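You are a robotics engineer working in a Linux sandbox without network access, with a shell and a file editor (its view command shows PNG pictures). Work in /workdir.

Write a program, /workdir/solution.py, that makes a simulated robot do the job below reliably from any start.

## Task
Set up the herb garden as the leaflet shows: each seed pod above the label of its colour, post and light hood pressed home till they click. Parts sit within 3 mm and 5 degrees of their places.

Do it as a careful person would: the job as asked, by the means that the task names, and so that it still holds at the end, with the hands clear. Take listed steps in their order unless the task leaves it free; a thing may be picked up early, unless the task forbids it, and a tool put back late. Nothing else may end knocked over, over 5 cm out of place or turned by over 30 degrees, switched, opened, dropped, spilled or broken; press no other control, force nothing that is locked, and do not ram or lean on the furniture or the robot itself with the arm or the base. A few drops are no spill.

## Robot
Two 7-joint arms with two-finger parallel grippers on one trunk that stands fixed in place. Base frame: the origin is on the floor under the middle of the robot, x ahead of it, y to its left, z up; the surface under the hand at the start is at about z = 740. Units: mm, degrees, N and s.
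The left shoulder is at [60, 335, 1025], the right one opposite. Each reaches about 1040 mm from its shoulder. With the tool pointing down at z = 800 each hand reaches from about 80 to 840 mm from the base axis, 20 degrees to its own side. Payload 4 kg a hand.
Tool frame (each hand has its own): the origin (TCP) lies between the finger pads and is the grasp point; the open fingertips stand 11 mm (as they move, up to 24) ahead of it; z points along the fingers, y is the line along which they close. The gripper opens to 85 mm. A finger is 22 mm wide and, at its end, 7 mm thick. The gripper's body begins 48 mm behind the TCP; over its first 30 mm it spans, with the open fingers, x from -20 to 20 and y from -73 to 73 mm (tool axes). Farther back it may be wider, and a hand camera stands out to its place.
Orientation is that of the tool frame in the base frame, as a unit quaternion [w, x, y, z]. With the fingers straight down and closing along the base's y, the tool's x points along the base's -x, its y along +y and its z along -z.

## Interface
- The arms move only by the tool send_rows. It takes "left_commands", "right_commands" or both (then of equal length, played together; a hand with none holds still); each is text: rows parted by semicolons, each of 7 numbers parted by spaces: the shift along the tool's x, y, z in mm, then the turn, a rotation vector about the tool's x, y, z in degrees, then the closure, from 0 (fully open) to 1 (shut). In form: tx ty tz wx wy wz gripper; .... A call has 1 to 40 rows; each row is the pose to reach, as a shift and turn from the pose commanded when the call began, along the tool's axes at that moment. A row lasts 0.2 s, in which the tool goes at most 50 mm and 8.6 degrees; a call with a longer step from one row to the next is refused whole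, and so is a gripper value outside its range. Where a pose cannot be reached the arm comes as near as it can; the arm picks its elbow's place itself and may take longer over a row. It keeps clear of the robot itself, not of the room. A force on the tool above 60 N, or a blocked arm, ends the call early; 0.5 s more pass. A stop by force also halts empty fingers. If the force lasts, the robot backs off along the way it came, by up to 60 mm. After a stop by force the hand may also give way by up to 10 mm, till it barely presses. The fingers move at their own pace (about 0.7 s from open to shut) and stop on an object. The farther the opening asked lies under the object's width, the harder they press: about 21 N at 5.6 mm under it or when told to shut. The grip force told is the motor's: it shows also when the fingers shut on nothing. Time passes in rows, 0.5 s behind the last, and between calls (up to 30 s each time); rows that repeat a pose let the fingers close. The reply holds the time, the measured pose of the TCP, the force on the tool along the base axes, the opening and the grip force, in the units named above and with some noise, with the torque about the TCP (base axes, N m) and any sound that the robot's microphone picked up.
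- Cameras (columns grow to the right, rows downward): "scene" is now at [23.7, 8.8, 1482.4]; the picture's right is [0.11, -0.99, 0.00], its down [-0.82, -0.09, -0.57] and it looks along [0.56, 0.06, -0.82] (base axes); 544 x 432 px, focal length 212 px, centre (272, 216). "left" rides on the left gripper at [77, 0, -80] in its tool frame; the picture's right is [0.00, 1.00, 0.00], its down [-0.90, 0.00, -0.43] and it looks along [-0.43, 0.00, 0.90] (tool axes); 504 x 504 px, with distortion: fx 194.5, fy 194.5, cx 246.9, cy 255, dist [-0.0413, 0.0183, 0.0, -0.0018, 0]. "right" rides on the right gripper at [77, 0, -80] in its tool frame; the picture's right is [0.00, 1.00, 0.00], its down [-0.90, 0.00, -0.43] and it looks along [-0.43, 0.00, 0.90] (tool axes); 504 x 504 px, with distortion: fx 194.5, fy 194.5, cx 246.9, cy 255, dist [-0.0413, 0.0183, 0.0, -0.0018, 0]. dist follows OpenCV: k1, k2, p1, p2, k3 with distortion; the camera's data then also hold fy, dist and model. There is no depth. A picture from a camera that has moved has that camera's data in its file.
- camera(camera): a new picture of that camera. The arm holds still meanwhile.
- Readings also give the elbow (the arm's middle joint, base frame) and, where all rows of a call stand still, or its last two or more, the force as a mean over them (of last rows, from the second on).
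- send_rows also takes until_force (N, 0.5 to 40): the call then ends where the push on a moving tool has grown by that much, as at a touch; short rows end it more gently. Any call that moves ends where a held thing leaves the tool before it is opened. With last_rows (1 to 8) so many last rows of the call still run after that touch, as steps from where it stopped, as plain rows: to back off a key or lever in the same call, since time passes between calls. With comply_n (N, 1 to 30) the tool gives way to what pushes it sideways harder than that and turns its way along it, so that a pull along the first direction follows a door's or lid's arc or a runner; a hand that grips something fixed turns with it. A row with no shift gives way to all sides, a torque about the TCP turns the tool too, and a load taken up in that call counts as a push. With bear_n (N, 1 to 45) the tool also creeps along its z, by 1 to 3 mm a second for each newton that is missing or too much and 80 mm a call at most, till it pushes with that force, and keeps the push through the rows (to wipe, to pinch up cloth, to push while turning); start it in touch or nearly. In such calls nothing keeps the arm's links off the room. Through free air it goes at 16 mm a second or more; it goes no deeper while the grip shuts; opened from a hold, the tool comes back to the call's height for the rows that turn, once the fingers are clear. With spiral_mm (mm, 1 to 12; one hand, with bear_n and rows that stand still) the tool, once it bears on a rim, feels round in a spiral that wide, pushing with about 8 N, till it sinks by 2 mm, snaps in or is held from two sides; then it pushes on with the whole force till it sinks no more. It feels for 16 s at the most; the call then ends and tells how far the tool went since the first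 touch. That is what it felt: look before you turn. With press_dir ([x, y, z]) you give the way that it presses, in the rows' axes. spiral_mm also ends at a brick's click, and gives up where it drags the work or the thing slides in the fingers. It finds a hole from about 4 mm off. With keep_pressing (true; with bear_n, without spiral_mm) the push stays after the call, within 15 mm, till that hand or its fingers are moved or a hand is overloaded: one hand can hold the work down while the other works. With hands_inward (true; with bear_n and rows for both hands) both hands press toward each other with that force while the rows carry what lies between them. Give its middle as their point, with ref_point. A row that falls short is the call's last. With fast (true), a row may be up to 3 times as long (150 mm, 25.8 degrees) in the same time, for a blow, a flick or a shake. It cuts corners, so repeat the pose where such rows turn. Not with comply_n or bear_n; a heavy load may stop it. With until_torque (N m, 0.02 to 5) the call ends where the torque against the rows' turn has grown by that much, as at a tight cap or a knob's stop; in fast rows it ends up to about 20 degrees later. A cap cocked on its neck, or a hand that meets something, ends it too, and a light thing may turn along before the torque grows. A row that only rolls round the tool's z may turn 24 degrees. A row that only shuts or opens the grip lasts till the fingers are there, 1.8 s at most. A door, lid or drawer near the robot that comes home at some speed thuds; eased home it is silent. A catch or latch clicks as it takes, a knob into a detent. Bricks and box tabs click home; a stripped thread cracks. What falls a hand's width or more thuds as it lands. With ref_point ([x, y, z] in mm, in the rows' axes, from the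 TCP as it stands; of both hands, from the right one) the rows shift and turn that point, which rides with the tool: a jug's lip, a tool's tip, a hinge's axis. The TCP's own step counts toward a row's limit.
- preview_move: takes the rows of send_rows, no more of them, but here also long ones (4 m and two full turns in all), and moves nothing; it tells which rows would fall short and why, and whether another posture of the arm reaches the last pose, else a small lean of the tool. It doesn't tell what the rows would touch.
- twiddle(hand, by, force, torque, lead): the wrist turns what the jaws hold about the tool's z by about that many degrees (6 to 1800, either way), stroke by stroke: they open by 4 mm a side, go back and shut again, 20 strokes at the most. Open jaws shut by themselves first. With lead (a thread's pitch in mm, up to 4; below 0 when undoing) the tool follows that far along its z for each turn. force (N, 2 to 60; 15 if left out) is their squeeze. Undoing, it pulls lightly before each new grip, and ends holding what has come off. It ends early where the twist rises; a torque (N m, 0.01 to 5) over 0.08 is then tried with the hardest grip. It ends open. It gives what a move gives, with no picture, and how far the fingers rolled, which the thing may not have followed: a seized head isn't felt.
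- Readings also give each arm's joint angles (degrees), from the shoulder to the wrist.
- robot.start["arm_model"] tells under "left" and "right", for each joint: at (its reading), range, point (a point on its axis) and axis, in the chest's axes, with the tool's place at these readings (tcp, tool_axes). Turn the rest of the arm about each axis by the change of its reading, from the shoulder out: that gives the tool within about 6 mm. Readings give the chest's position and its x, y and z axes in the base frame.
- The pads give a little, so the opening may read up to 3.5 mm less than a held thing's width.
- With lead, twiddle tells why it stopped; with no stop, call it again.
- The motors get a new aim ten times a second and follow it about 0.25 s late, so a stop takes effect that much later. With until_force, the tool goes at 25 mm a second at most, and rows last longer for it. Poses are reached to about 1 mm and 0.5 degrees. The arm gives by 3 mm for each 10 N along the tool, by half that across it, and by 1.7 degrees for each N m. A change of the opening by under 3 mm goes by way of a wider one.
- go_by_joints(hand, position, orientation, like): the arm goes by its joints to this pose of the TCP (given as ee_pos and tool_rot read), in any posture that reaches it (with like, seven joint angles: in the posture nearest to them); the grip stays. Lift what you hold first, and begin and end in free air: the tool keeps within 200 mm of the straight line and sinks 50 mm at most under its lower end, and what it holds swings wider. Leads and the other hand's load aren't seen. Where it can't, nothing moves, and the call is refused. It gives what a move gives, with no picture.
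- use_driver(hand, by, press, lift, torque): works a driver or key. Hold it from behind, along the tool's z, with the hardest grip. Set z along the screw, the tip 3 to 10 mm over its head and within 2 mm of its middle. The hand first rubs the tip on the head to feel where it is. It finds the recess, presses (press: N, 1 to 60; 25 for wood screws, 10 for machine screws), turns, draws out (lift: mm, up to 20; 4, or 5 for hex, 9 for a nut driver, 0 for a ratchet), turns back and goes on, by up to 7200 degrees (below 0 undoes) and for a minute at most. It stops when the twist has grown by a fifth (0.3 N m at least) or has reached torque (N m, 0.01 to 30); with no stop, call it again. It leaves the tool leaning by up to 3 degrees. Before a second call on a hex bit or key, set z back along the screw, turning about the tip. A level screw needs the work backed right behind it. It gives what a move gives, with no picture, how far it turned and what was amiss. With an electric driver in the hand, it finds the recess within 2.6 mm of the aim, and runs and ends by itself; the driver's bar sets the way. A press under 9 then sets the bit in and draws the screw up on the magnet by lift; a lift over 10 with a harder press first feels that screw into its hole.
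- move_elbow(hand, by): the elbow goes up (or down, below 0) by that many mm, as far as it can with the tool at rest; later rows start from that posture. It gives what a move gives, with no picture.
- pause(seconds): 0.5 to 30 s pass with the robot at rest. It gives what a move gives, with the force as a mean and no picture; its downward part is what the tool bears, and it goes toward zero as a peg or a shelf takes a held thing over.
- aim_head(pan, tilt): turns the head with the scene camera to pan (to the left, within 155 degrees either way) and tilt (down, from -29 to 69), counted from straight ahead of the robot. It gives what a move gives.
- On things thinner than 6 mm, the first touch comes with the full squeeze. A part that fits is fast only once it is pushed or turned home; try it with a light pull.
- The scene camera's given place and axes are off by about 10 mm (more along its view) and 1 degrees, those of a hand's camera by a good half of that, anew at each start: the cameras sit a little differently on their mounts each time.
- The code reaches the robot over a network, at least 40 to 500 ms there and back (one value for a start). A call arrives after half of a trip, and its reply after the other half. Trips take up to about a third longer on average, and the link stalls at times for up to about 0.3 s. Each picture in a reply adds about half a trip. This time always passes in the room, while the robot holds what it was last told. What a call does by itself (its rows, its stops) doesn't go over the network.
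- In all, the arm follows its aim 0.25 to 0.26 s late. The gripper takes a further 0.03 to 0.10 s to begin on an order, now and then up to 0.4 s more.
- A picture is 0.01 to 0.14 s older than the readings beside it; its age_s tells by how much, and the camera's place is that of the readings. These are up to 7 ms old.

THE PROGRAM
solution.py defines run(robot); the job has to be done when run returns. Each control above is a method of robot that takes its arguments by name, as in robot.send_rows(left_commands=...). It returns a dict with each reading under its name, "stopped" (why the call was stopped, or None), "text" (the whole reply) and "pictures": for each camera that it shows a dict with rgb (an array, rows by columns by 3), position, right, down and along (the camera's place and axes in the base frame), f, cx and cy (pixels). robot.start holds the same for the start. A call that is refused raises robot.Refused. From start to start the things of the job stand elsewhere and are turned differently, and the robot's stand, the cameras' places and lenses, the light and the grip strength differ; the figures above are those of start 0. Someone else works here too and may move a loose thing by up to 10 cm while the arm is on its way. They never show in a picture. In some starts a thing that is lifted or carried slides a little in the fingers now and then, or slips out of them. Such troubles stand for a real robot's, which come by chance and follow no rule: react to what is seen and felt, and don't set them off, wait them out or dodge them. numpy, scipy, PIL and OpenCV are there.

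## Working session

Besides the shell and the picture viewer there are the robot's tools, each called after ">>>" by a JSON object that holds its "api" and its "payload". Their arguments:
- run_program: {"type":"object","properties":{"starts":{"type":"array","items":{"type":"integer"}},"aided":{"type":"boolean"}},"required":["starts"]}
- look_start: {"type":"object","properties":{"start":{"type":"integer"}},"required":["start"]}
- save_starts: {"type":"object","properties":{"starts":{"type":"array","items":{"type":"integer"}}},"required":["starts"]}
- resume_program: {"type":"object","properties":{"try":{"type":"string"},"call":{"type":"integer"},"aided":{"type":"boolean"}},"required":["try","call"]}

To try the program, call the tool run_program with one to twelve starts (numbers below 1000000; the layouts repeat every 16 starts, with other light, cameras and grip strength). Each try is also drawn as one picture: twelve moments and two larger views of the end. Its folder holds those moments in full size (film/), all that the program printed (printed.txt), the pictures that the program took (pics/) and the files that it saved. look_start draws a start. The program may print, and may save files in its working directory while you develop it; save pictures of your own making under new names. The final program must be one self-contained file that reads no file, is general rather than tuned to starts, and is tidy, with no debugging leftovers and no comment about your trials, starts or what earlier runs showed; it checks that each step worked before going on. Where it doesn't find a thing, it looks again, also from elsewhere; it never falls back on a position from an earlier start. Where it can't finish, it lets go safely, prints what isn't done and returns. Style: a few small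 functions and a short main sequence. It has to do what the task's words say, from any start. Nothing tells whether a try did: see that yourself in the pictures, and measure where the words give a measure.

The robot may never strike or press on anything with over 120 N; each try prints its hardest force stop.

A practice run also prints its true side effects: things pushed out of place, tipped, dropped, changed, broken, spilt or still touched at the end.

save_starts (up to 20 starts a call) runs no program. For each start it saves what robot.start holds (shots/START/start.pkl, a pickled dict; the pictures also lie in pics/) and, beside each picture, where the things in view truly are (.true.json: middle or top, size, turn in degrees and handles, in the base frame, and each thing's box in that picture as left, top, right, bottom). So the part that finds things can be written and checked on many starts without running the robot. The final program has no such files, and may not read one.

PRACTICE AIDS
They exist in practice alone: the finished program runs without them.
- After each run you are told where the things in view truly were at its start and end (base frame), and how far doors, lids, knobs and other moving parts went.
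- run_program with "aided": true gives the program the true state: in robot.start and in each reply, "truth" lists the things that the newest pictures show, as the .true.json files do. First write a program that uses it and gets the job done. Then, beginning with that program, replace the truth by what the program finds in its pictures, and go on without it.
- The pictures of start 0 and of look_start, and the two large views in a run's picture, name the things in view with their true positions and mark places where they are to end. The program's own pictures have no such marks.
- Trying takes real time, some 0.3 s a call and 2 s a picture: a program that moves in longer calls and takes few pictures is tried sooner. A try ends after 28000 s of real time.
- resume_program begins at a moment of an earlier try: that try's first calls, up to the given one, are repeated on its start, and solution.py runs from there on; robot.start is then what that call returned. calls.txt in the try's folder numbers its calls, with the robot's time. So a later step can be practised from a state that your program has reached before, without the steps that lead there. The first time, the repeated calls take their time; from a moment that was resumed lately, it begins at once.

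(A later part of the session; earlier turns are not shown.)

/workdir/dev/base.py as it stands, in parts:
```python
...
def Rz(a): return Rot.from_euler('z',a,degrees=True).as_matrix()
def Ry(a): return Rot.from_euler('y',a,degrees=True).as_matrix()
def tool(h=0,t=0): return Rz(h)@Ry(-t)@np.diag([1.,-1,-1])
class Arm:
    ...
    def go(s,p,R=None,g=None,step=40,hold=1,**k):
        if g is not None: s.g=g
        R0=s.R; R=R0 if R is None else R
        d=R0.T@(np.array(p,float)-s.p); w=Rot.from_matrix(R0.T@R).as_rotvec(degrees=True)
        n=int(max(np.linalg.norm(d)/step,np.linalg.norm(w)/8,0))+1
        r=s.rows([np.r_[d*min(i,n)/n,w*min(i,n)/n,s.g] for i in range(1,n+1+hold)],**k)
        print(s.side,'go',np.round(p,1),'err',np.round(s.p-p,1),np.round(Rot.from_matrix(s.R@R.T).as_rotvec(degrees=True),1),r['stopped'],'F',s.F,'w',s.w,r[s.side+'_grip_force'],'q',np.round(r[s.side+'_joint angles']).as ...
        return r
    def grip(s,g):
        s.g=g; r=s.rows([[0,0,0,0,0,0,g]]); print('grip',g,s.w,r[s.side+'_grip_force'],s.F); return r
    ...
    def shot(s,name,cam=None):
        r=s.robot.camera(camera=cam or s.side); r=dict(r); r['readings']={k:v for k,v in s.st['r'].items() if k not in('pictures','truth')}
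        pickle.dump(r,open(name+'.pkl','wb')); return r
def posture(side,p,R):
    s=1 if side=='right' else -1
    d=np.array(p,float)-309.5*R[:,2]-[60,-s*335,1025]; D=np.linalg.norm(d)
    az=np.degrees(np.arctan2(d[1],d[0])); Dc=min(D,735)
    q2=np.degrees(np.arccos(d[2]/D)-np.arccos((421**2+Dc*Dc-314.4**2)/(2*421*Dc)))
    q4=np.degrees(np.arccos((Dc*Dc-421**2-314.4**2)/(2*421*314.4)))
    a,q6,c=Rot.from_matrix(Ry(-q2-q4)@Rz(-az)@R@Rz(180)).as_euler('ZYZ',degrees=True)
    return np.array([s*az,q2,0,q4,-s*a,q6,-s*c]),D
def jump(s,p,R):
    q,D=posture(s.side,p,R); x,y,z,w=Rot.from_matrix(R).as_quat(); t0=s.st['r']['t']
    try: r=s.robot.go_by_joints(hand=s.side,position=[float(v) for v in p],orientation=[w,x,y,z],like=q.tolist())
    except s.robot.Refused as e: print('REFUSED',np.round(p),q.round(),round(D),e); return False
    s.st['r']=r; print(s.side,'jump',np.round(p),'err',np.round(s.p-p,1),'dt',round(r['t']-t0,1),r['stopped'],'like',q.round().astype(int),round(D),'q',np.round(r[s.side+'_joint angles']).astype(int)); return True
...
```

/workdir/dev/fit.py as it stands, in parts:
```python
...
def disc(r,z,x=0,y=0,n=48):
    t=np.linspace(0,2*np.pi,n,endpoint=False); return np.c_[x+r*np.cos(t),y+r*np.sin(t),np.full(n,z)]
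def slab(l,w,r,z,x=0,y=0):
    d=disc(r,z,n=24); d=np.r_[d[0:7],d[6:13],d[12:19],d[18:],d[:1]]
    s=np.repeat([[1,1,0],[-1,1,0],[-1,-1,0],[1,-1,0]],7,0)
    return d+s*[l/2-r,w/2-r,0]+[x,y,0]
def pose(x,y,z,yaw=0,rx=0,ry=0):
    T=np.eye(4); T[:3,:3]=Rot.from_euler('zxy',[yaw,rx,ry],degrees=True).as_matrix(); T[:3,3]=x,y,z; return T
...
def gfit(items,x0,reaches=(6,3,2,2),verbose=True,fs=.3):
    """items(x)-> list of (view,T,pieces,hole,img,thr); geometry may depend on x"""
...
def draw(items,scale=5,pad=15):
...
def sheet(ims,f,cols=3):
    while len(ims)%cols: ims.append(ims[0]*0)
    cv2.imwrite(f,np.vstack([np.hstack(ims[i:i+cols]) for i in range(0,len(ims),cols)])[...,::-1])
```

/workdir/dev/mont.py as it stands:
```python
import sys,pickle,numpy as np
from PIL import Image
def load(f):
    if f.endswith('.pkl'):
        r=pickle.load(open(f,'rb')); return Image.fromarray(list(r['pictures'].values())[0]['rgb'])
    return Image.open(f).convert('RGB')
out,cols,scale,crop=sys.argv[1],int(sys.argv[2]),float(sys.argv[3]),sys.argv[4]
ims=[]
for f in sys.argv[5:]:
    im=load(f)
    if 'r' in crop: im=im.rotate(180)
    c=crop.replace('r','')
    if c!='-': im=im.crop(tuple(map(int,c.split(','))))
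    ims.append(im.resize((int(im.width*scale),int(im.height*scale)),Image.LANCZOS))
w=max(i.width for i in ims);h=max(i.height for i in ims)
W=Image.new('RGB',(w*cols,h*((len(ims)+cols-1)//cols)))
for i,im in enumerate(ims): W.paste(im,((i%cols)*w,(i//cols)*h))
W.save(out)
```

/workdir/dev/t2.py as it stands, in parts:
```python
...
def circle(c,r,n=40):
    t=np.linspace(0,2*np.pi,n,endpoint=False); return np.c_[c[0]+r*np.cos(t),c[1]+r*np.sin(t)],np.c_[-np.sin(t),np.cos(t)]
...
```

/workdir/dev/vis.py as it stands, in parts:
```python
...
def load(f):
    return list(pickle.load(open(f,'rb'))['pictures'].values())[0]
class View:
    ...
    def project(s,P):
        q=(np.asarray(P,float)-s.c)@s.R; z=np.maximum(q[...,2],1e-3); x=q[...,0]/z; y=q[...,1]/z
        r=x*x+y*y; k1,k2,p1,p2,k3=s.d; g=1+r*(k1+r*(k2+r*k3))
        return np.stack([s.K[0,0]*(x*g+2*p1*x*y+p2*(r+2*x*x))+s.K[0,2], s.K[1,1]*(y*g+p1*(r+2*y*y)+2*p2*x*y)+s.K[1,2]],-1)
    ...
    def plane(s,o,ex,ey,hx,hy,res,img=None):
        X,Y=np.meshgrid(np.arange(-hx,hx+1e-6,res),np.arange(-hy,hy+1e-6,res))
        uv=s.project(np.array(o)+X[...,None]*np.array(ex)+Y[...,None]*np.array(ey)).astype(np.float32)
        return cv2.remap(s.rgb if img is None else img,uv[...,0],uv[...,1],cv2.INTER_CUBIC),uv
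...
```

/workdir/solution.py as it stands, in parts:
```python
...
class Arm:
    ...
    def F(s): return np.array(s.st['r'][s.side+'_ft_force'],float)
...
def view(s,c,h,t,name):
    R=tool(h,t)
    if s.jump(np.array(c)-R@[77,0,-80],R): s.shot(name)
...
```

```bash
cd /workdir/dev; cat > t4.py <<'E'
from fit import *
np.set_printoptions(suppress=True,linewidth=200)
P={s:[load(f'../runs/005_start0/c{s}{i}.pkl') for i in range(10)] for s in 'LR'}
fix={s:np.load(f'fix{s}0.npy') for s in 'LR'}
for s in 'LR':
  for p in P[s]:
    g=p['rgb'][...,1].astype(np.float32)-p['rgb'][...,0]; v=View(p,fix[s])
    def items(x):
        T=pose(x[0],x[1],0,x[2]); top=749.7; th=2.4
        return [(v,T,[np.r_[slab(301,101,11,top),slab(301,101,11,top-th)]],False,g,2)]+[(v,T,[disc(17.2,top,h),disc(17.2,top-th,h)],True,-g,2) for h in(-112,-47,47,112)]
    x=gfit(items,[723.8,1.2,-89.9],(3,2),verbose=False); print(s,x.round(2),v.c.round(),v.project([723,0,750]).round(),p['age_s'])
# pods from near views
import glob
for f,xy in (('004_start0/pod0',(486,231)),('005_start0/pod0',(486,231)),('003_start0/pod0',(486,231)),('005_start0/pod1',(486,231))):
    p=load(f'../runs/{f}.pkl'); v=View(p,fix['L']); g=p['rgb'][...,1].astype(np.float32)-p['rgb'][...,2]
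    it=lambda x:[(v,pose(x[0],x[1],0),[np.r_[disc(x[2],786.5),disc(x[2],775)]],False,g,5)]
    print(f,gfit(it,[*xy,13.3],(4,2),verbose=False).round(2))
E
time python3 t4.py
```

```text
L [723.77   1.3  -89.94] [ 562.   81. 1085.] [240. 149.] 0.021
L [723.52   1.01 -89.95] [ 721.  171. 1085.] [346. 267.] 0.03
L [723.44   1.46 -89.88] [ 740.   41. 1064.] [262. 264.] 0.037
L [723.68   1.5  -89.91] [ 602.   -6. 1064.] [313. 174.] 0.035
L [723.59   0.77 -89.91] [ 556.  169. 1064.] [105. 204.] 0.036
L [723.27   1.49 -89.92] [ 498.   25. 1063.] [366. 227.] 0.038
L [723.79   1.38 -89.94] [ 639.  151. 1045.] [276. 237.] 0.05
L [723.99   1.27 -89.94] [ 682.  223. 1054.] [353. 322.] 0.023
L [723.74   1.41 -89.97] [ 662.   81. 1004.] [291. 168.] 0.032
L [723.9    0.44 -89.98] [ 523.  321. 1084.] [461.  81.] 0.025
R [723.79   1.   -89.85] [ 563.  -59. 1078.] [263. 153.] 0.016
R [724.22   0.87 -89.92] [ 723. -151. 1078.] [156. 268.] 0.022
R [723.87   0.98 -89.89] [ 742.  -18. 1058.] [231. 277.] 0.036
R [724.2    0.86 -89.85] [ 600.   29. 1058.] [184. 157.] 0.021
R [724.37   0.66 -89.9 ] [ 561. -147. 1058.] [377. 209.] 0.032
R [724.36   1.72 -89.76] [ 499.    1. 1058.] [115. 213.] 0.037
R [724.52   1.36 -89.96] [ 644. -128. 1039.] [224. 245.] 0.029
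R [723.88   0.87 -89.88] [ 681. -202. 1048.] [143. 313.] 0.029
R [724.     1.21 -89.9 ] [662. -60. 998.] [218. 172.] 0.035
R [723.76   1.22 -89.89] [ 522. -301. 1078.] [40. 75.] 0.025
004_start0/pod0 [485.35 231.09  12.91]
005_start0/pod0 [487.52 231.42  12.92]
003_start0/pod0 [485.09 231.63  12.93]
005_start0/pod1 [487.47 232.37  12.97]
real	0m1.124s
user	0m1.231s
sys	0m0.091s
```

```bash
cd /workdir/dev; cat > t5.py <<'E'
from fit import *
np.set_printoptions(suppress=True,linewidth=200)
fix={s:np.load(f'fix{s}0.npy') for s in 'LR'}
def grid(im,hx,hy,res,st=10):
    im=np.clip(im*1.4,0,255).astype(np.uint8)
    for k in range(-int(hx//st)*st,int(hx)+1,st):
        for j in range(-int(hy//st)*st,int(hy)+1,st):
            cv2.circle(im,(int(round((k+hx)/res)),int(round((j+hy)/res))),2 if k and j else 3,(255,255,0) if k and j else (255,0,255),-1)
    return im
ims=[]
for n,s,sg in(('pot','R',-1),('pod','R',-1),('dome','L',1)):
    r=pickle.load(open(f'../runs/005_start0/{n}3.pkl','rb')); v=View(list(r['pictures'].values())[0],fix[s])
    p=np.array(r['readings'][('left' if s=='R' else 'right')+'_ee_pos'])
    im,_=v.plane(p+[0,sg*30,0],[1,0,0],[0,sg,0],30,30,.125); ims.append(grid(im,30,30,.125,5))
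def ortho(f,s,c,yaw,hx,hy,res):
    v=View(load(f'../runs/{f}.pkl'),fix[s]); u=np.array([np.cos(np.radians(yaw)),np.sin(np.radians(yaw)),0]); n=np.array([-u[1],u[0],0])
    return grid(v.plane(c,u,-n,hx,hy,res)[0],hx,hy,res,10 if hx>40 else 5)
def off(c,yaw,d,z): return [c[0]-d*np.sin(np.radians(yaw)),c[1]+d*np.cos(np.radians(yaw)),z]
ims.append(ortho('004_start0/sock0','L',off((566,19),-83,50,810),-83,30,30,.125))
ims.append(ortho('004_start0/sock1','L',off((566,19),-83,50,810),-83,30,30,.125))
ims.append(ortho('003_start0/post0','R',[662,-238,916],-112,30,30,.125))
sheet(ims,'a.png',3)
def lin(p,w): 
    im=p['rgb'].astype(np.float32); return (im/np.array([1,.83,.70])/150@np.array(w,np.float32)).astype(np.float32)*100
# hood
H=[load(f'../runs/{f}.pkl') for f in('003_start0/hood0','003_start0/hood1','005_start0/hood0','005_start0/hood1')]
V=[View(p,fix['L']) for p in H]; W=[lin(p,[-1,0,1]) for p in H]; G=[lin(p,[-.5,1,-.5]) for p in H]
def items(x):
    X,Y,yaw,l,w,h,sl,sw,bl,bw,by,bh,nw,nh=x; T=pose(X,Y,740,yaw); out=[]
    for v,wh,g in zip(V,W,G):
        out.append((v,T,[np.r_[slab(l,w,4,0),slab(l,w,4,h)],np.r_[slab(bl,bw,2,0,0,by),slab(bl,bw,2,bh,0,by)],np.r_[slab(nw,50,1,6,0,40),slab(nw,50,1,nh,0,40)]],False,wh,1))
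        out.append((v,T,[slab(sl,sw,.1,h)],False,g,2))
    return out
x=gfit(items,[*off((623,449),16,-31,0)[:2],16,260,50,20,220,26,44,38,68,24,28,20],(5,3,2,2)); sheet(draw(items(x),4.5),'b.png',4)
E
python3 t5.py
```

```text
n 2488 med 0.248 
 x [631.9  420.19  15.97 258.07  50.01  21.34 222.85  24.17  44.22  37.27  68.8   20.4   28.84  13.92] 
 sd [0.03 0.02 0.01 0.15 0.06 0.08 0.18 0.04 0.11 0.12 0.06 0.15 0.18 0.1 ]
```

View /workdir/dev/a.png

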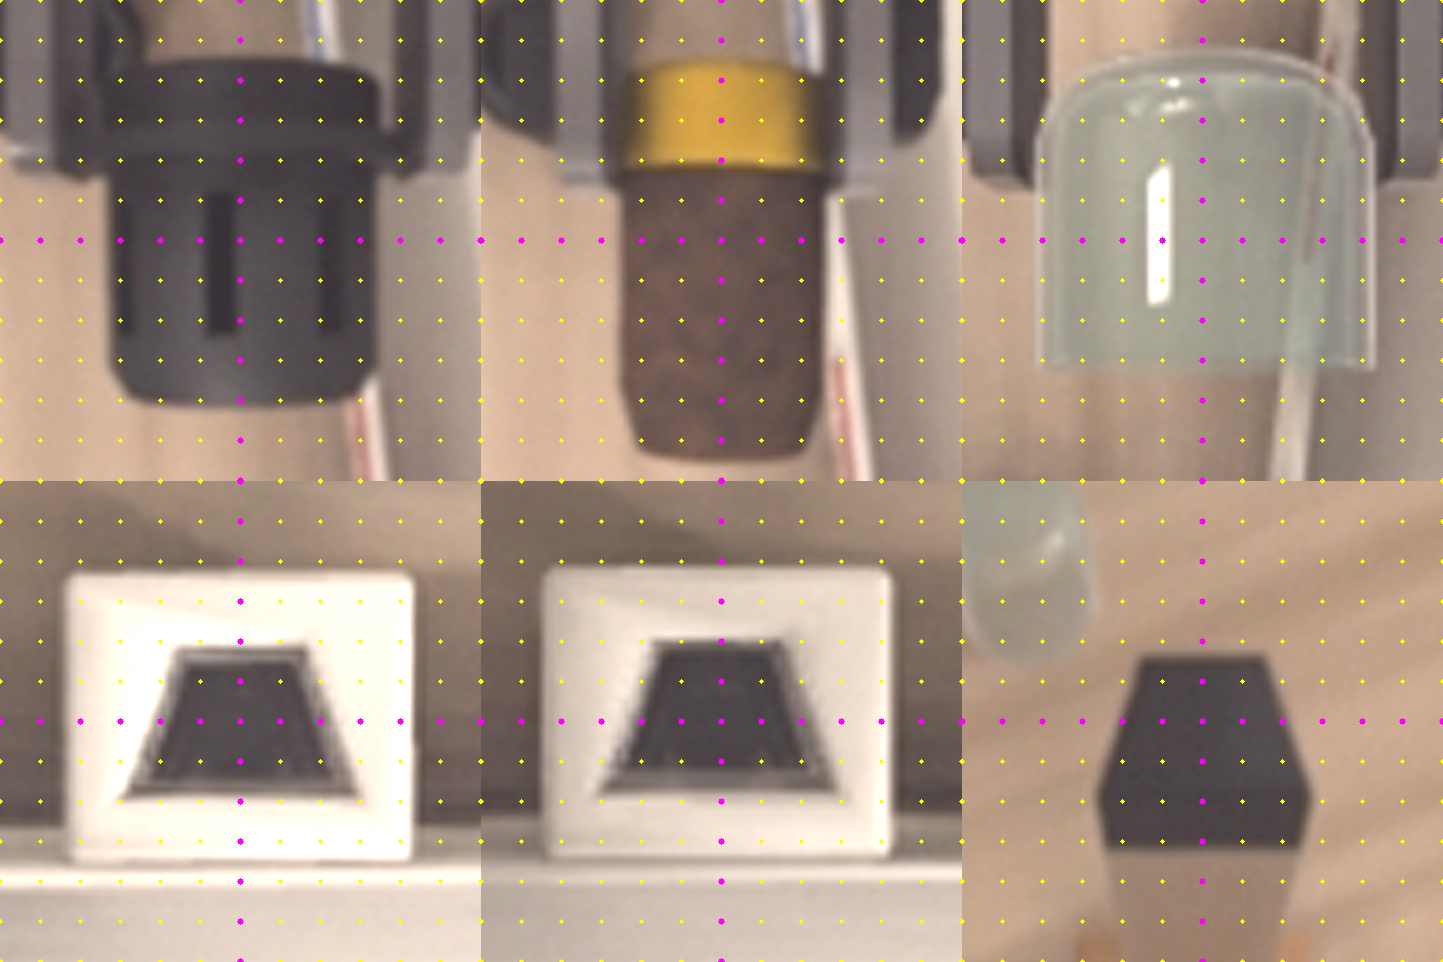

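View /workdir/dev/b.png

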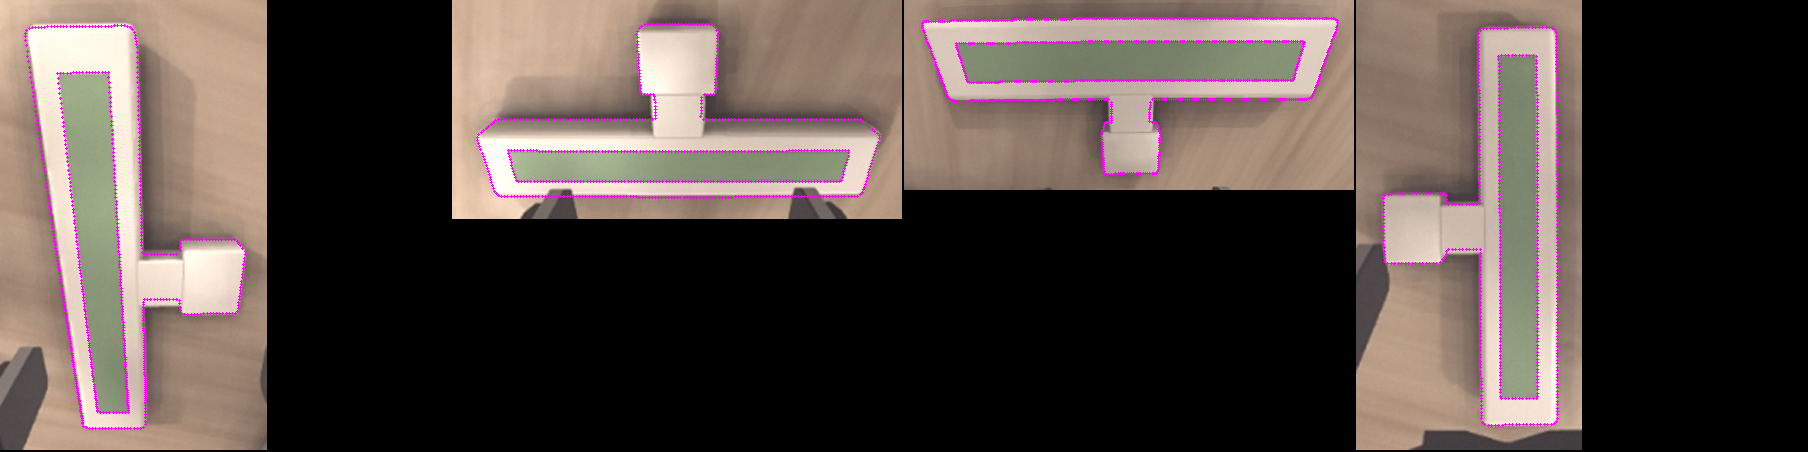

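```bash
cd /workdir
cat dev/base.py > solution.py; cat >> solution.py <<'E'
def V(a): return np.array([np.cos(np.radians(a)),np.sin(np.radians(a)),0])
def tip(w): return 11+np.sqrt(57.15**2-(w/2-4.9)**2)-43.05
Z=np.array([0,0,1.])
def truth(r,*names):
    print('   TRUTH',[(t['name'][:8],t['centre'],t['yaw'],t['tilt']) for t in r['truth'] if any(n in t['name'] for n in names) and t['centre'][2]>770])
def carry(A,name,G,h,t,w,G2,h2,above,force=4,depth=3,lift=110,look=''):
    R1,R2=tool(h,t),tool(h2,t); p=G-(tip(w)-9)*R1[:,2]; p2=G2-(tip(w)-9)*R2[:,2]
    A.jump(np.r_[p[:2],max(p[2]+lift,930)],R1); A.go(p+50*Z,R1,g=1-(w+18)/85); A.shot(name+'_0'); A.go(p+50*Z,R1); A.go(p,R1,step=15); A.grip(1); A.shot(name+'_1')
    top=max(p[2]+lift,p2[2]+above+30)
    A.go(np.r_[p[:2],top],R1,step=20); A.go(np.r_[p2[:2],top],R2,step=30); A.go(p2+(above+25)*Z,R2,step=20); A.shot(name+'_2')
    A.go(p2+above*Z,R2); A.go(p2+above*Z,R2); A.shot(name+'_3')
    r=A.go(p2-depth*Z,R2,step=3,until_force=force)
    if force>10: print(r['text'])
    truth(A.shot(name+'_4'),look)
    A.grip(1-(w+14)/85); A.go(A.p+60*Z,R2,step=20); truth(A.shot(name+'_5'),look)
def run(robot):
    st={'r':robot.start}
    L,R=Arm(robot,'left',st),Arm(robot,'right',st)
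    u,n=V(-83),V(7); C=np.array([548.1,16.8,0])
    R.jump([330,-380,1030],tool(0,0))
    L.jump([450,300,1030],tool(0,0))
    carry(L,'deck',np.array([723.3,.5,763]),0-10,20,24,C+827*Z,7-10,15,depth=8,look='deck')
    for i,(xy,k) in enumerate([((606,248),-112),((411,230),-47),((358,117),112),((432,62),47)]):
        carry(L,f'pot{i}',np.r_[xy,772.],-20,0,40,C+k*u+(814+3)*Z,-83,35,look='pot',depth=0)
    for i,(xy,k,t) in enumerate([((716,294),-112,0),((756,238),-47,15),((661,321),47,0),((486,231),112,0)]):
        carry(L,f'pod{i}',np.r_[xy,782.],-20,t,26,C+k*u+(814-29+2+42)*Z,-83,45,look='pod',depth=0)
    L.go(L.p+60*Z); L.jump([330,380,1030],tool(0,0))
    for i,(xy,k,t) in enumerate([((366,-112),-112,0),((445,-265),-47,0),((594,-346),47,0),((818,-247),112,20)]):
        carry(R,f'dome{i}',np.r_[xy,762.],10 if i<3 else 0,t,42,C+k*u+(817+22)*Z,97,20,look='dome',depth=5,lift=110 if i<3 else 220)
    R.go(R.p+80*Z)
    carry(R,'post',np.array([662,-238,900.]),68,10,18,C+68*n+(810+154-35)*Z,97,45,force=35,depth=25,lift=90,look='post')
E
```

```text
(no output)
```

>>> {"api": "run_program", "payload": {"starts": [0], "aided": true}}

```text
start 0: the program ran to its end; ended at 389 s after 271 calls; force stops 0; side effects: none; picture: runs/006_start0/film.png
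truly, at the start (base frame, mm): herb garden tank middle [566.0, 19.0, 775.0], turned -83.0 degrees; planting deck middle [723.0, 0.0, 755.0], turned -90.0 degrees; net pot middle [606.0, 248.0, 759.0], turned 130.0 degrees; green seed pod middle [716.0, 294.0, 763.0], turned -85.0 degrees; sprouting dome middle [366.0, -112.0, 758.0], turned 14.0 degrees; net pot middle [358.0, 117.0, 759.0], turned 19.0 degrees; blue seed pod middle [756.0, 238.0, 763.0], turned -105.0 degrees; sprouting dome middle [594.0, -346.0, 758.0], turned -40.0 degrees; net pot middle [411.0, 230.0, 759.0], turned -99.0 degrees; red seed pod middle [661.0, 321.0, 763.0], turned 111.0 degrees; sprouting dome middle [445.0, -265.0, 758.0], turned 16.0 degrees; net pot middle [432.0, 62.0, 759.0], turned -163.0 degrees; yellow seed pod middle [486.0, 231.0, 763.0], turned -112.0 degrees; sprouting dome middle [818.0, -247.0, 758.0], turned -49.0 degrees; lamp post middle [662.0, -238.0, 831.0], turned -112.0 degrees; grow light hood middle [623.0, 449.0, 752.0], turned 16.0 degrees
truly, at the end (base frame, mm): herb garden tank middle [567.0, 19.0, 775.0], turned -83.0 degrees; planting deck middle [549.0, 16.0, 819.0], turned -83.0 degrees; net pot middle [535.0, 128.0, 806.0], turned 67.0 degrees; green seed pod middle [534.0, 128.0, 814.0], turned -147.0 degrees; sprouting dome middle [535.0, 129.0, 836.0], turned 100.0 degrees; net pot middle [563.0, -95.0, 806.0], turned -40.0 degrees; blue seed pod middle [543.0, 63.0, 814.0], turned -164.0 degrees; sprouting dome middle [554.0, -30.0, 836.0], turned 47.0 degrees; net pot middle [543.0, 64.0, 806.0], turned -165.0 degrees; red seed pod middle [555.0, -31.0, 814.0], turned 49.0 degrees; sprouting dome middle [542.0, 64.0, 836.0], turned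 103.0 degrees; net pot middle [554.0, -31.0, 806.0], turned 133.0 degrees; yellow seed pod middle [564.0, -96.0, 814.0], turned -175.0 degrees; sprouting dome middle [563.0, -94.0, 836.0], turned 48.0 degrees; lamp post middle [616.0, 25.0, 855.0], turned -83.0 degrees; grow light hood middle [623.0, 449.0, 752.0], turned 16.0 degrees
. 0. 0.] None F [0.7 0.1 0.4] w 55.5 0.0 q [ -6  38 -36  73   2  69  73] 
right jump [ 661. -241. 1006.] err [-0.1 -0.   0.7] dt 2.5 None like [ 4 40  0 57 -9 79 65] 649 q [ 3 40 -1 57 -8 79 65]
right go [ 661.  -240.6  965.7] err [-0.4  0.2  0.2] [-0.2  0.1  0.2] None F [-0.2 -0.1  0.2] w 35.4 0.0 q [ 3 41 -2 62 -8 73 66] 
right go [ 661.  -240.6  965.7] err [-0.2 -0.1 -0.2] [ 0.4  0.2 -0.1] None F [-0.2  0.4 -0.4] w 35.4 0.0 q [ 3 41 -2 62 -9 73 66] 
right go [ 661.  -240.6  915.7] err [ 0.1  0.9 -1.4] [-0.1 -0.3 -0.2] None F [ 0.9 -0.2  1. ] w 35.4 0.1 q [ 3 43 -2 68 -8 64 67] 
grip 1 17.9 20.7 [-1.2  0.1  0.2]
right go [ 661.  -240.6 1019.7] err [-1.  -1.  -0.9] [-0.1 -0.   0.2] None F [-0.3  0.4 -0.9] w 17.9 20.7 q [ 3 40 -2 55 -8 81 65] 
right go [ 615.9   22.3 1019.7] err [ 3.4 -0.1  1. ] [ 0.2  0.1 -0.2] None F [-1.   0.  -0.4] w 17.9 20.9 q [25 52 -9 32 -2 93 66] 
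right go [ 615.9   22.3 1014.7] err [-0.7 -0.6  0.9] [-0.1  0.   0.2] None F [0.1 0.7 0. ] w 17.9 21.0 q [25 51 -9 35 -2 91 66] 
right go [615.9  22.3 989.7] err [-0.7  0.3  0.3] [-0.1  0.   0.2] None F [-0.1  0.7 -0.5] w 17.9 21.1 q [26 50 -7 40 -4 86 67] 
right go [615.9  22.3 989.7] err [-0.7  0.3  0.4] [-0.2  0.1  0.2] None F [-0.6 -0.6 -0.7] w 17.9 20.7 q [26 50 -7 40 -4 86 67] 
right go [615.9  22.3 919.7] err [ 0.3  1.6 14.5] [ 0.4 -0.5 -0.2] None F [-2.2 -2.2 20.1] w 17.9 20.6 q [25 51 -7 49 -4 76 68] 
t: 384.6
left_ee_pos: [329.6, 379.9, 1030.5]
left_tool_rot: [0.0, 1.0, 0.001, -0.002]
left_ft_force: [0.2, -1.1, -0.1]
left_torque: [-0.02, 0.01, 0.0]
left_grip_width: 40.2
left_grip_force: 0.0
left_joint angles: [-5.2, -2.9, 5.3, 112.5, 0.3, 70.7, 10.3]
left_elbow: [39.8, 330.5, 1445.1]
right_ee_pos: [616.2, 23.9, 934.2]
right_tool_rot: [-0.064, 0.661, 0.745, 0.063]
right_ft_force: [-2.2, -2.2, 20.1]
right_torque: [-0.04, 0.16, 0.04]
right_grip_width: 17.9
right_grip_force: 20.6
right_joint angles: [25.2, 51.0, -7.4, 48.9, -3.7, 75.9, 67.9]
right_elbow: [357.0, -195.8, 1288.1]
right joints allow a turn about the tool's z of: [260.0, -120.0]
chest position: [-0.4, -0.1, 1024.7]
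chest axes: [[1.0, 0.0, 0.0005], [0.0, 1.0, 0.0001], [-0.0005, -0.0001, 1.0]]
head pan, tilt: [6.4, 55.5]
heard: snap
   TRUTH [('lamp pos', [616.0, 25.0, 855.0], -83.0, 0)]
grip 0.6235294117647059 32.5 0.1 [-0.1  0.4 -0.3]
right go [616.6  23.9 994.1] err [ -0.6  -0.1 -15.1] [-0.2  0.1 -0.1] None F [-0.2  1.1 -0.8] w 32.5 0.1 q [26 51 -7 41 -3 85 67] 
   TRUTH [('lamp pos', [616.0, 25.0, 855.0], -83.0, 0)]
```

```bash
cd /workdir/runs/006_start0; grep -n -E "stopped|TRUTH|heard|grip 1 " printed.txt | sed -e 's/stopped in row \([0-9]*\).*F \[/STOP\1 F [/' -e 's/ q \[.*//' | cut -c1-200 | awk '!/TRUTH/ || NR%2==0' | sed -e "s/'net pot'/pot/g; s/'sproutin'/dome/g; s/\.0//g" | head -60; grep -B1 -E "TRUTH" printed.txt | grep -E "go" | cut -c1-110 | sed -n '1~2p'; grep -i -E "heard" printed.txt | head; python3 ../../dev/mont.py ../../dev/a.png 5 1.25 100,90,400,400 deck_2.pkl deck_5.pkl pot1_2.pkl pot1_3.pkl pot1_5.pkl pod1_2.pkl pod1_3.pkl pod1_5.pkl dome1_0.pkl dome1_2.pkl dome1_3.pkl dome1_5.pkl post_0.pkl post_2.pkl post_5.pkl
```

```text
7:grip 1 21.7 21.1 [-1.1  0.4  0.2]
13:left go [542.8  17.1 833.7] err [0.3 0.2 8.5] [-0.2 -0.1  0.2] STOP8 F [0.6 0.1 1.1] w 21.7 20.8
17:   TRUTH [('planting', [548, 17, 819], -83, 0)]
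22:grip 1 42.4 20.9 [0.1 0.1 0.2]
28:left go [534.5 128.  831.1] err [ 0.1 -1.   6. ] [-0.2 -0.  -0.2] STOP13 F [-0.9 -0.3  1. ] w 42.4 20.6
32:   TRUTH [(pot, [536, 127, 806], 66, 0)]
37:grip 1 41.9 20.6 [0.7 0.3 0.2]
43:left go [542.4  63.4 831.1] err [0.  0.2 6.1] [-0.2 -0.  -0.1] STOP12 F [1.8 0.7 0.8] w 41.9 20.7
47:   TRUTH [(pot, [535, 127, 806], 66, 0), (pot, [542, 63, 806], -165, 0)]
52:grip 1 41.4 20.5 [-1.1  0.1 -0.1]
58:left go [561.7 -94.4 831.1] err [-0.2  0.1  6.4] [-0.3 -0.2  0.5] STOP13 F [0.8 0.1 1.4] w 41.4 20.4
62:   TRUTH [(pot, [535, 128, 806], 66, 0), (pot, [561, -94, 806], -40, 0), (pot, [541, 64, 806], -165, 0)]
67:grip 1 41.6 20.3 [-0.2  0.1 -0.3]
73:left go [553.8 -29.8 831.1] err [-0.2 -0.6  6.3] [-0.2  0.1  0.2] STOP12 F [-0.2  0.4  0.8] w 41.6 20.2
77:   TRUTH [(pot, [535, 128, 806], 66, 0), (pot, [561, -94, 806], -40, 0), (pot, [541, 64, 806], -165, 0), (pot, [554, -31, 806], 133, 0)]
82:grip 1 26.5 20.5 [ 0.2  0.4 -0.3]
88:left go [534.5 128.  844.5] err [-0.8  0.   5.4] [ 0.2 -0.2 -0.4] STOP16 F [-1.   0.4  0.2] w 26.5 20.4
92:   TRUTH [('green se', [534, 128, 814], -148, 0)]
97:grip 1 26.2 20.7 [ 0.4 -0.3  0. ]
103:left go [541.9  67.4 844. ] err [0.8 0.2 7.6] [ 0.2  0.1 -0.5] STOP16 F [-0.3  0.5  0.6] w 26.2 20.4
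107:   TRUTH [('green se', [534, 128, 814], -148, 0), ('blue see', [543, 63, 814], -164, 0)]
112:grip 1 26.3 20.8 [-0.2 -0.1  0.4]
118:left go [553.8 -29.8 844.5] err [ 1.4 -0.6  5.2] [0.  0.  0.1] STOP16 F [ 0.1 -0.1  0.4] w 26.3 20.5
122:   TRUTH [('green se', [534, 127, 814], -148, 0), ('blue see', [543, 62, 814], -163, 0), ('red seed', [555, -32, 814], 49, 0)]
127:grip 1 26.4 21.1 [ 0.8 -0.9  1.1]
133:left go [561.7 -94.4 844.5] err [ 1.  -0.3  5.2] [-0.1  0.1 -0.1] STOP16 F [-0.1  0.   0.8] w 26.4 20.9
137:   TRUTH [('green se', [534, 127, 814], -148, 0), ('blue see', [543, 62, 814], -163, 0), ('red seed', [555, -32, 814], 49, 0), ('yellow s', [563, -96, 814], -175, 0
144:grip 1 41.8 20.7 [-0.1  0.5 -0.2]
150:right go [534.5 128.  847.8] err [ 0.1 -0.4  4.9] [ 0.  0. -0.] STOP10 F [-0.5  1.4  0. ] w 41.8 20.9
154:   TRUTH [(dome, [534, 129, 836], 100, 0)]
159:grip 1 42.2 20.8 [0.7 0.1 0.5]
165:right go [542.4  63.4 847.8] err [-0.9 -0.   5.3] [ 0.1 -0.1 -0.1] STOP10 F [-0.6  0.6  0.8] w 42.2 20.9
169:   TRUTH [(dome, [534, 129, 836], 100, 0), (dome, [541, 64, 836], 103, 0)]
174:grip 1 42.4 20.7 [-0.2  1.1 -0.7]
180:right go [553.8 -29.8 847.8] err [-0.4  1.3  7.7] [-0.   0.2  0.1] STOP8 F [ 0.8 -0.3  0.9] w 42.4 20.9
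184:   TRUTH [(dome, [534, 129, 836], 100, 0), (dome, [553, -30, 836], 47, 0), (dome, [541, 64, 836], 103, 0)]
189:grip 1 42.6 20.5 [-1.2  0.4  0.5]
195:right go [562.3 -99.  847. ] err [ 0.2 -0.7  5.5] [ 0.3 -0.3  0.1] STOP9 F [0.  0.  0.3] w 42.6 20.7
199:   TRUTH [(dome, [534, 129, 836], 100, 0), (dome, [553, -30, 836], 47, 0), (dome, [541, 64, 836], 103, 0), (dome, [562, -94, 836], 48, 0)]
205:grip 1 17.9 20.7 [-1.2  0.1  0.2]
233:heard: snap
237:   TRUTH [('lamp pos', [616, 25, 855], -83, 0)]
left go [542.8  17.1 833.7] err [0.3 0.2 8.5] [-0.2 -0.1  0.2] stopped in row 8 (left hand): the force on the 
left go [534.5 128.  831.1] err [ 0.1 -1.   6. ] [-0.2 -0.  -0.2] stopped in row 13 (left hand): the force on 
left go [542.4  63.4 831.1] err [0.  0.2 6.1] [-0.2 -0.  -0.1] stopped in row 12 (left hand): the force on the
left go [561.7 -94.4 831.1] err [-0.2  0.1  6.4] [-0.3 -0.2  0.5] stopped in row 13 (left hand): the force on 
left go [553.8 -29.8 831.1] err [-0.2 -0.6  6.3] [-0.2  0.1  0.2] stopped in row 12 (left hand): the force on 
left go [534.5 128.  844.5] err [-0.8  0.   5.4] [ 0.2 -0.2 -0.4] stopped in row 16 (left hand): the force on 
left go [541.9  67.4 844. ] err [0.8 0.2 7.6] [ 0.2  0.1 -0.5] stopped in row 16 (left hand): the force on the
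left go [553.8 -29.8 844.5] err [ 1.4 -0.6  5.2] [0.  0.  0.1] stopped in row 16 (left hand): the force on the
left go [561.7 -94.4 844.5] err [ 1.  -0.3  5.2] [-0.1  0.1 -0.1] stopped in row 16 (left hand): the force on 
right go [534.5 128.  847.8] err [ 0.1 -0.4  4.9] [ 0.  0. -0.] stopped in row 10 (right hand): the force on t
right go [542.4  63.4 847.8] err [-0.9 -0.   5.3] [ 0.1 -0.1 -0.1] stopped in row 10 (right hand): the force o
right go [553.8 -29.8 847.8] err [-0.4  1.3  7.7] [-0.   0.2  0.1] stopped in row 8 (right hand): the force on
right go [562.3 -99.  847. ] err [ 0.2 -0.7  5.5] [ 0.3 -0.3  0.1] stopped in row 9 (right hand): the force on
right go [616.6  23.9 994.1] err [ -0.6  -0.1 -15.1] [-0.2  0.1 -0.1] None F [-0.2  1.1 -0.8] w 32.5 0.1 q [26
heard: snap
```

View /workdir/dev/a.png

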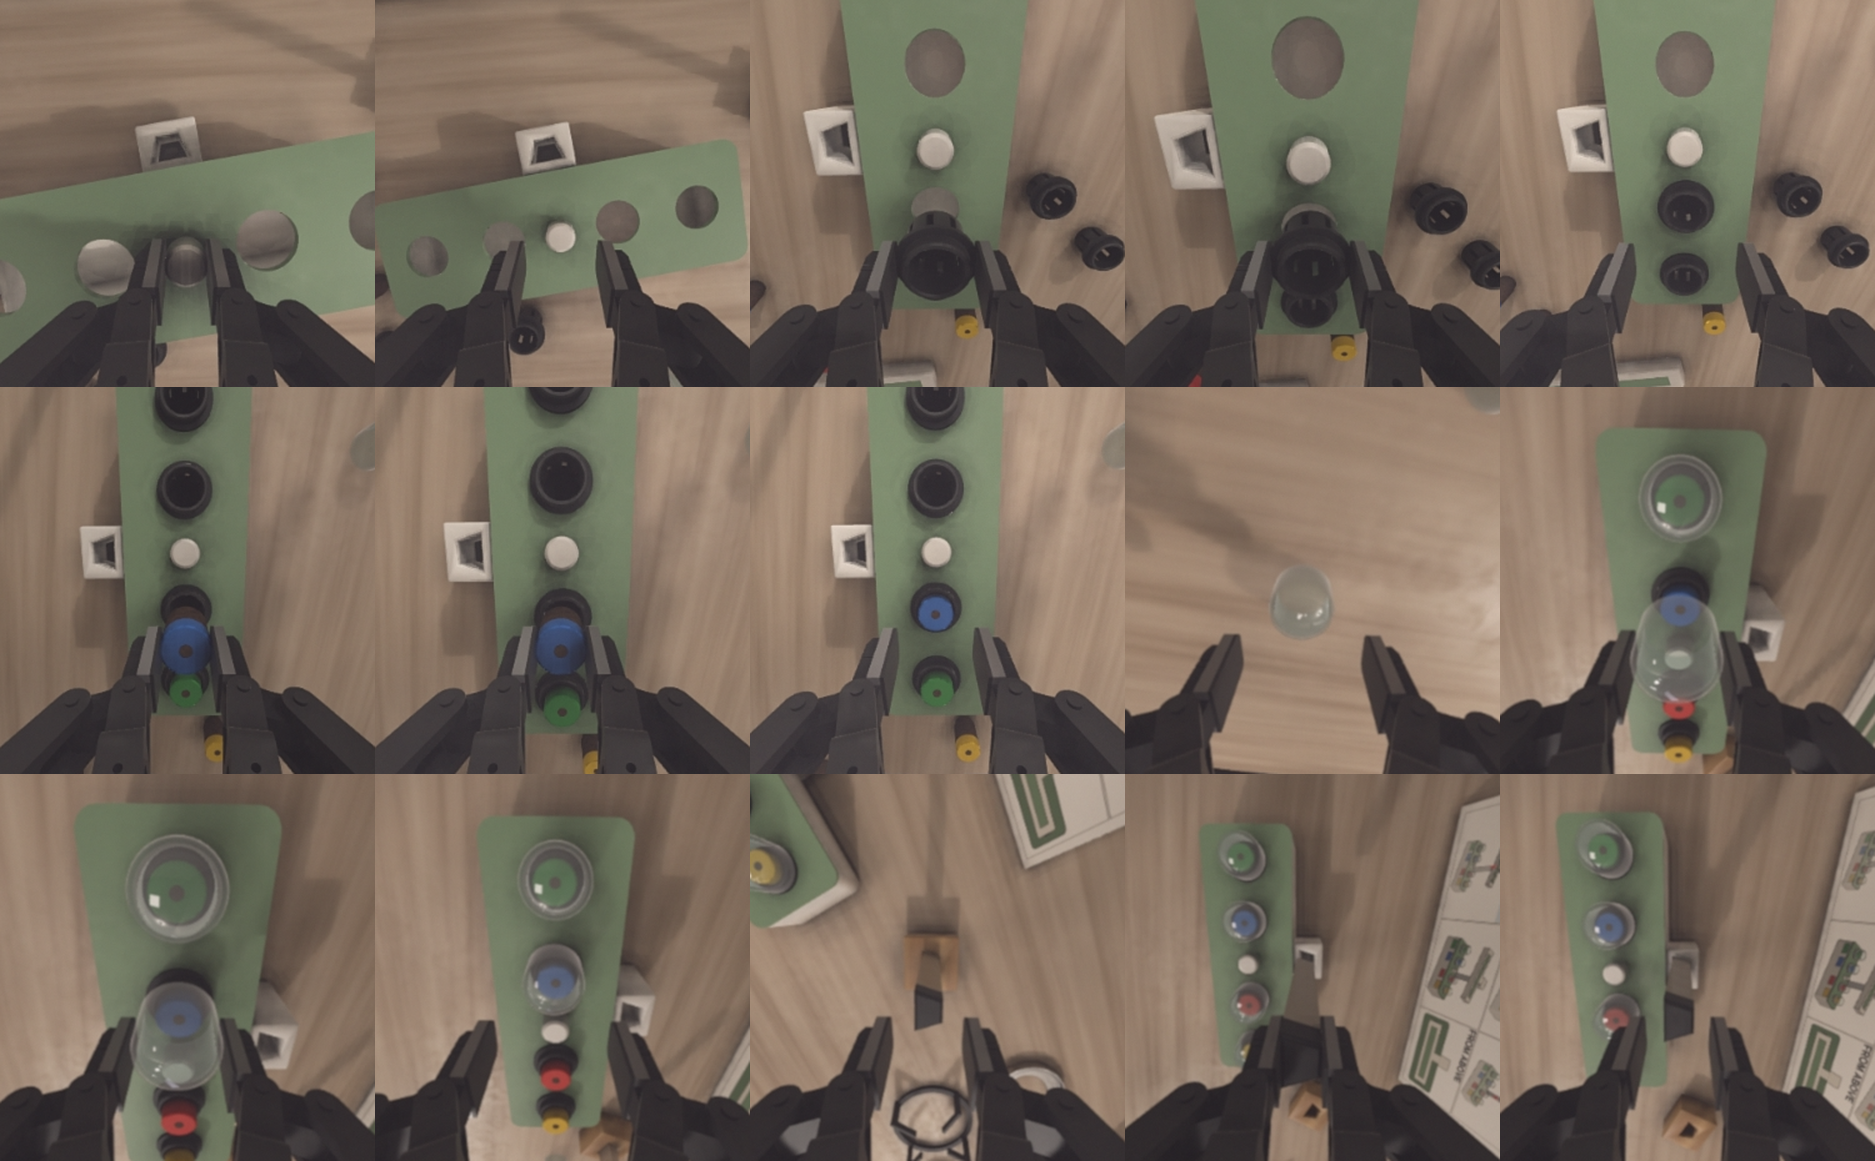

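```bash
cd /workdir
python3 - <<'E'
s=open('solution.py').read()
s=s[:s.index("    R.jump([330,-380,1030]")]+'''    import time; t0=time.time()
    R.g=.6; R.go(R.p+[-20,-30,30]); R.grip(0); R.jump([330,-380,1030],tool(0,0))
    B=np.array([631.9,420.2,0])+68.5*V(106)
    L.jump([450,350,1030],tool(0,0))
    G=B+753*Z; R1=tool(106,10); R2=tool(7,10); G2=C+68*n+[.5,0,940+13]
    a=tip(44)-9; p=G-a*R1[:,2]; p2=G2-a*R2[:,2]
    L.jump(np.r_[p[:2],930],R1); L.go(p+60*Z,R1,g=.25); L.shot('hood_0'); L.go(p+60*Z,R1); L.go(p,R1,step=15); L.grip(1); L.shot('hood_1')
    L.go(np.r_[p[:2],1030],R1,step=20); L.jump(np.r_[p2[:2],1030],R2); L.shot('hood_2'); L.go(p2+8*Z,R2); L.go(p2+8*Z,R2); L.shot('hood_3')
    for k in (4,8,12,16,20,24,28):
        r=L.go(L.p-(8 if k==4 else 4)*Z,None,step=3,until_force=35); print([l for l in r['text'].split('\\n') if 'heard' in l], r['left_torque'])
        if L.F[2]>30: break
    truth(L.shot('hood_4'),'hood','post'); L.grip(.3); L.go(L.p+70*Z); truth(L.shot('hood_5'),'hood','post')
    L.grip(0); L.jump([500,200,1030],tool(0,0))
    L.view([430,17,1000],0,50,'end0'); L.view([440,17,930],0,80,'end1')
    L.jump([330,380,1030],tool(0,0)); L.shot('scene','scene')
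'''
open('solution.py','w').write(s)
E
```

```text
(no output)
```

>>> {"api": "resume_program", "payload": {"try": "006_start0", "call": 270, "aided": true}}

```text
start 0: the program ran to its end; ended at 472 s after 36 calls; force stops 1, the hardest at 62 N; side effects: none; picture: runs/007_start0/film.png
truly, at the start (base frame, mm): herb garden tank middle [566.0, 19.0, 775.0], turned -83.0 degrees; planting deck middle [723.0, 0.0, 755.0], turned -90.0 degrees; net pot middle [606.0, 248.0, 759.0], turned 130.0 degrees; green seed pod middle [716.0, 294.0, 763.0], turned -85.0 degrees; sprouting dome middle [366.0, -112.0, 758.0], turned 14.0 degrees; net pot middle [358.0, 117.0, 759.0], turned 19.0 degrees; blue seed pod middle [756.0, 238.0, 763.0], turned -105.0 degrees; sprouting dome middle [594.0, -346.0, 758.0], turned -40.0 degrees; net pot middle [411.0, 230.0, 759.0], turned -99.0 degrees; red seed pod middle [661.0, 321.0, 763.0], turned 111.0 degrees; sprouting dome middle [445.0, -265.0, 758.0], turned 16.0 degrees; net pot middle [432.0, 62.0, 759.0], turned -163.0 degrees; yellow seed pod middle [486.0, 231.0, 763.0], turned -112.0 degrees; sprouting dome middle [818.0, -247.0, 758.0], turned -49.0 degrees; lamp post middle [662.0, -238.0, 831.0], turned -112.0 degrees; grow light hood middle [623.0, 449.0, 752.0], turned 16.0 degrees
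truly, at the end (base frame, mm): herb garden tank middle [533.0, -142.0, 775.0], turned -78.0 degrees; planting deck middle [516.0, -145.0, 819.0], turned -78.0 degrees; net pot middle [494.0, -35.0, 806.0], turned 70.0 degrees; green seed pod middle [494.0, -35.0, 814.0], turned -144.0 degrees; sprouting dome middle [493.0, -36.0, 836.0], turned 102.0 degrees; net pot middle [539.0, -255.0, 806.0], turned -35.0 degrees; blue seed pod middle [505.0, -99.0, 814.0], turned -155.0 degrees; sprouting dome middle [527.0, -191.0, 836.0], turned 50.0 degrees; net pot middle [506.0, -98.0, 806.0], turned -159.0 degrees; red seed pod middle [527.0, -190.0, 814.0], turned 56.0 degrees; sprouting dome middle [506.0, -99.0, 836.0], turned 112.0 degrees; net pot middle [526.0, -191.0, 806.0], turned 136.0 degrees; yellow seed pod middle [540.0, -256.0, 814.0], turned -161.0 degrees; sprouting dome middle [539.0, -255.0, 836.0], turned 60.0 degrees; lamp post middle [582.0, -132.0, 855.0], turned -79.0 degrees; grow light hood middle [545.0, -139.0, 936.0], turned -78.0 degrees
  50   6  81 -40] 668 q [ 32  41   0  51   6  80 -40]
left go [613.8  24.8 974.3] err [-0.7 -0.1 -0.1] [-0.1  0.2  0.1] None F [ 0.6 -0.5 -1.4] w 44.0 20.6 q [ 32  42   0  59   6  72 -41] 
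left go [613.8  24.8 974.3] err [ 0.5 -0.1 -0.1] [-0.1  0.1 -0.5] None F [ 0.1  1.5 -1.4] w 44.0 21.1 q [ 32  42   0  59   7  72 -40] 
left go [614.3  24.7 966.2] err [ 0.1  0.6 -0.2] [0. 0. 0.] None F [ 0.5 -0.4 -1.8] w 44.0 20.7 q [ 32  42   0  60   7  70 -40] 
[] [0.02, -0.1, -0.04]
left go [614.4  25.3 962. ] err [-0.7 -0.2 -0.7] [0. 0. 0.] None F [-0.4  0.8 -0.3] w 44.0 20.5 q [ 32  42   0  60   7  70 -40] 
[] [0.0, -0.05, 0.0]
left go [613.7  25.1 957.3] err [ 0.2 -0.6  0.7] [0. 0. 0.] None F [-1.6  0.7 -1.8] w 44.0 21.1 q [ 32  42   0  61   7  69 -40] 
[] [-0.02, -0.03, 0.02]
left go [613.9  24.5 954. ] err [-0.2  0.6 -0.4] [0. 0. 0.] None F [-0.6  0.5 -2. ] w 44.0 21.4 q [ 32  42   0  62   7  68 -40] 
[] [-0.03, -0.05, -0.03]
left go [613.7  25.1 949.6] err [-0.3 -0.3  2.6] [ 0.1 -0.1  0. ] None F [-1.9 -0.5  1.6] w 44.0 20.7 q [ 32  43   0  62   7  68 -40] 
['heard: snap'] [0.08, 0.0, 0.0]
left go [613.4  24.8 948.2] err [ 0.5 -0.1  4. ] [0.1 0.1 0. ] None F [-4.3  0.   9.2] w 44.0 20.6 q [ 32  43   0  61   7  68 -40] 
[] [0.2, 0.12, -0.01]
left go [613.9  24.7 948.2] err [ 0.2 -0.2  4. ] [-0.1 -0.2 -0. ] None F [-5.1  1.3 12. ] w 44.0 20.9 q [ 32  43   0  62   7  68 -41] 
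[] [0.12, 0.14, 0.01]
   TRUTH [('lamp pos', [617.0, 25.0, 855.0], -83.0, 0), ('grow lig', [580.0, 20.0, 936.0], -83.0, 0)]
grip 0.3 59.7 0.2 [-0.3 -0.5 -1.2]
left go [ 613.7   24.6 1022.3] err [  1.7   1.  -10.4] [0. 0. 0.] None F [ 0.5 -0.1  0.1] w 59.7 0.2 q [ 32  41   0  54   6  78 -39] 
   TRUTH [('lamp pos', [616.0, 25.0, 855.0], -83.0, 0), ('grow lig', [579.0, 20.0, 936.0], -83.0, 0)]
grip 0 85.2 0.0 [-0.8 -0.4 -0.6]
left jump [ 500  200 1030] err [-0.4  0.6  0.4] dt 2.3 None like [ 17  22   0  82   0  76 -17] 557 q [ 16  21  -1  83   0  76 -16]
left jump [442.  17. 890.] err [12.5  8.2 37.5] dt 7.2 stopped (left hand): the force on the tool passed its limit at 62 N (the readings are from after the stop); the commanded pose is now the measured one like [  66   33    0  125   94   44 -150] 355 q [  60   26   -2  127   98   41 -154]
left jump [505.  17. 840.] err [ 3.8  0.9 15.8] dt 17.6 None like [ 66  64   0 121 115  82 175] 372 q [ 66  62   2 123 116  81 171]
left jump [ 330  380 1030] err [0.2 0.1 0.5] dt 9.4 None like [ -9  -3   0 113   0  70   9] 417 q [ -3  -3   8 113   0  70  10]
```

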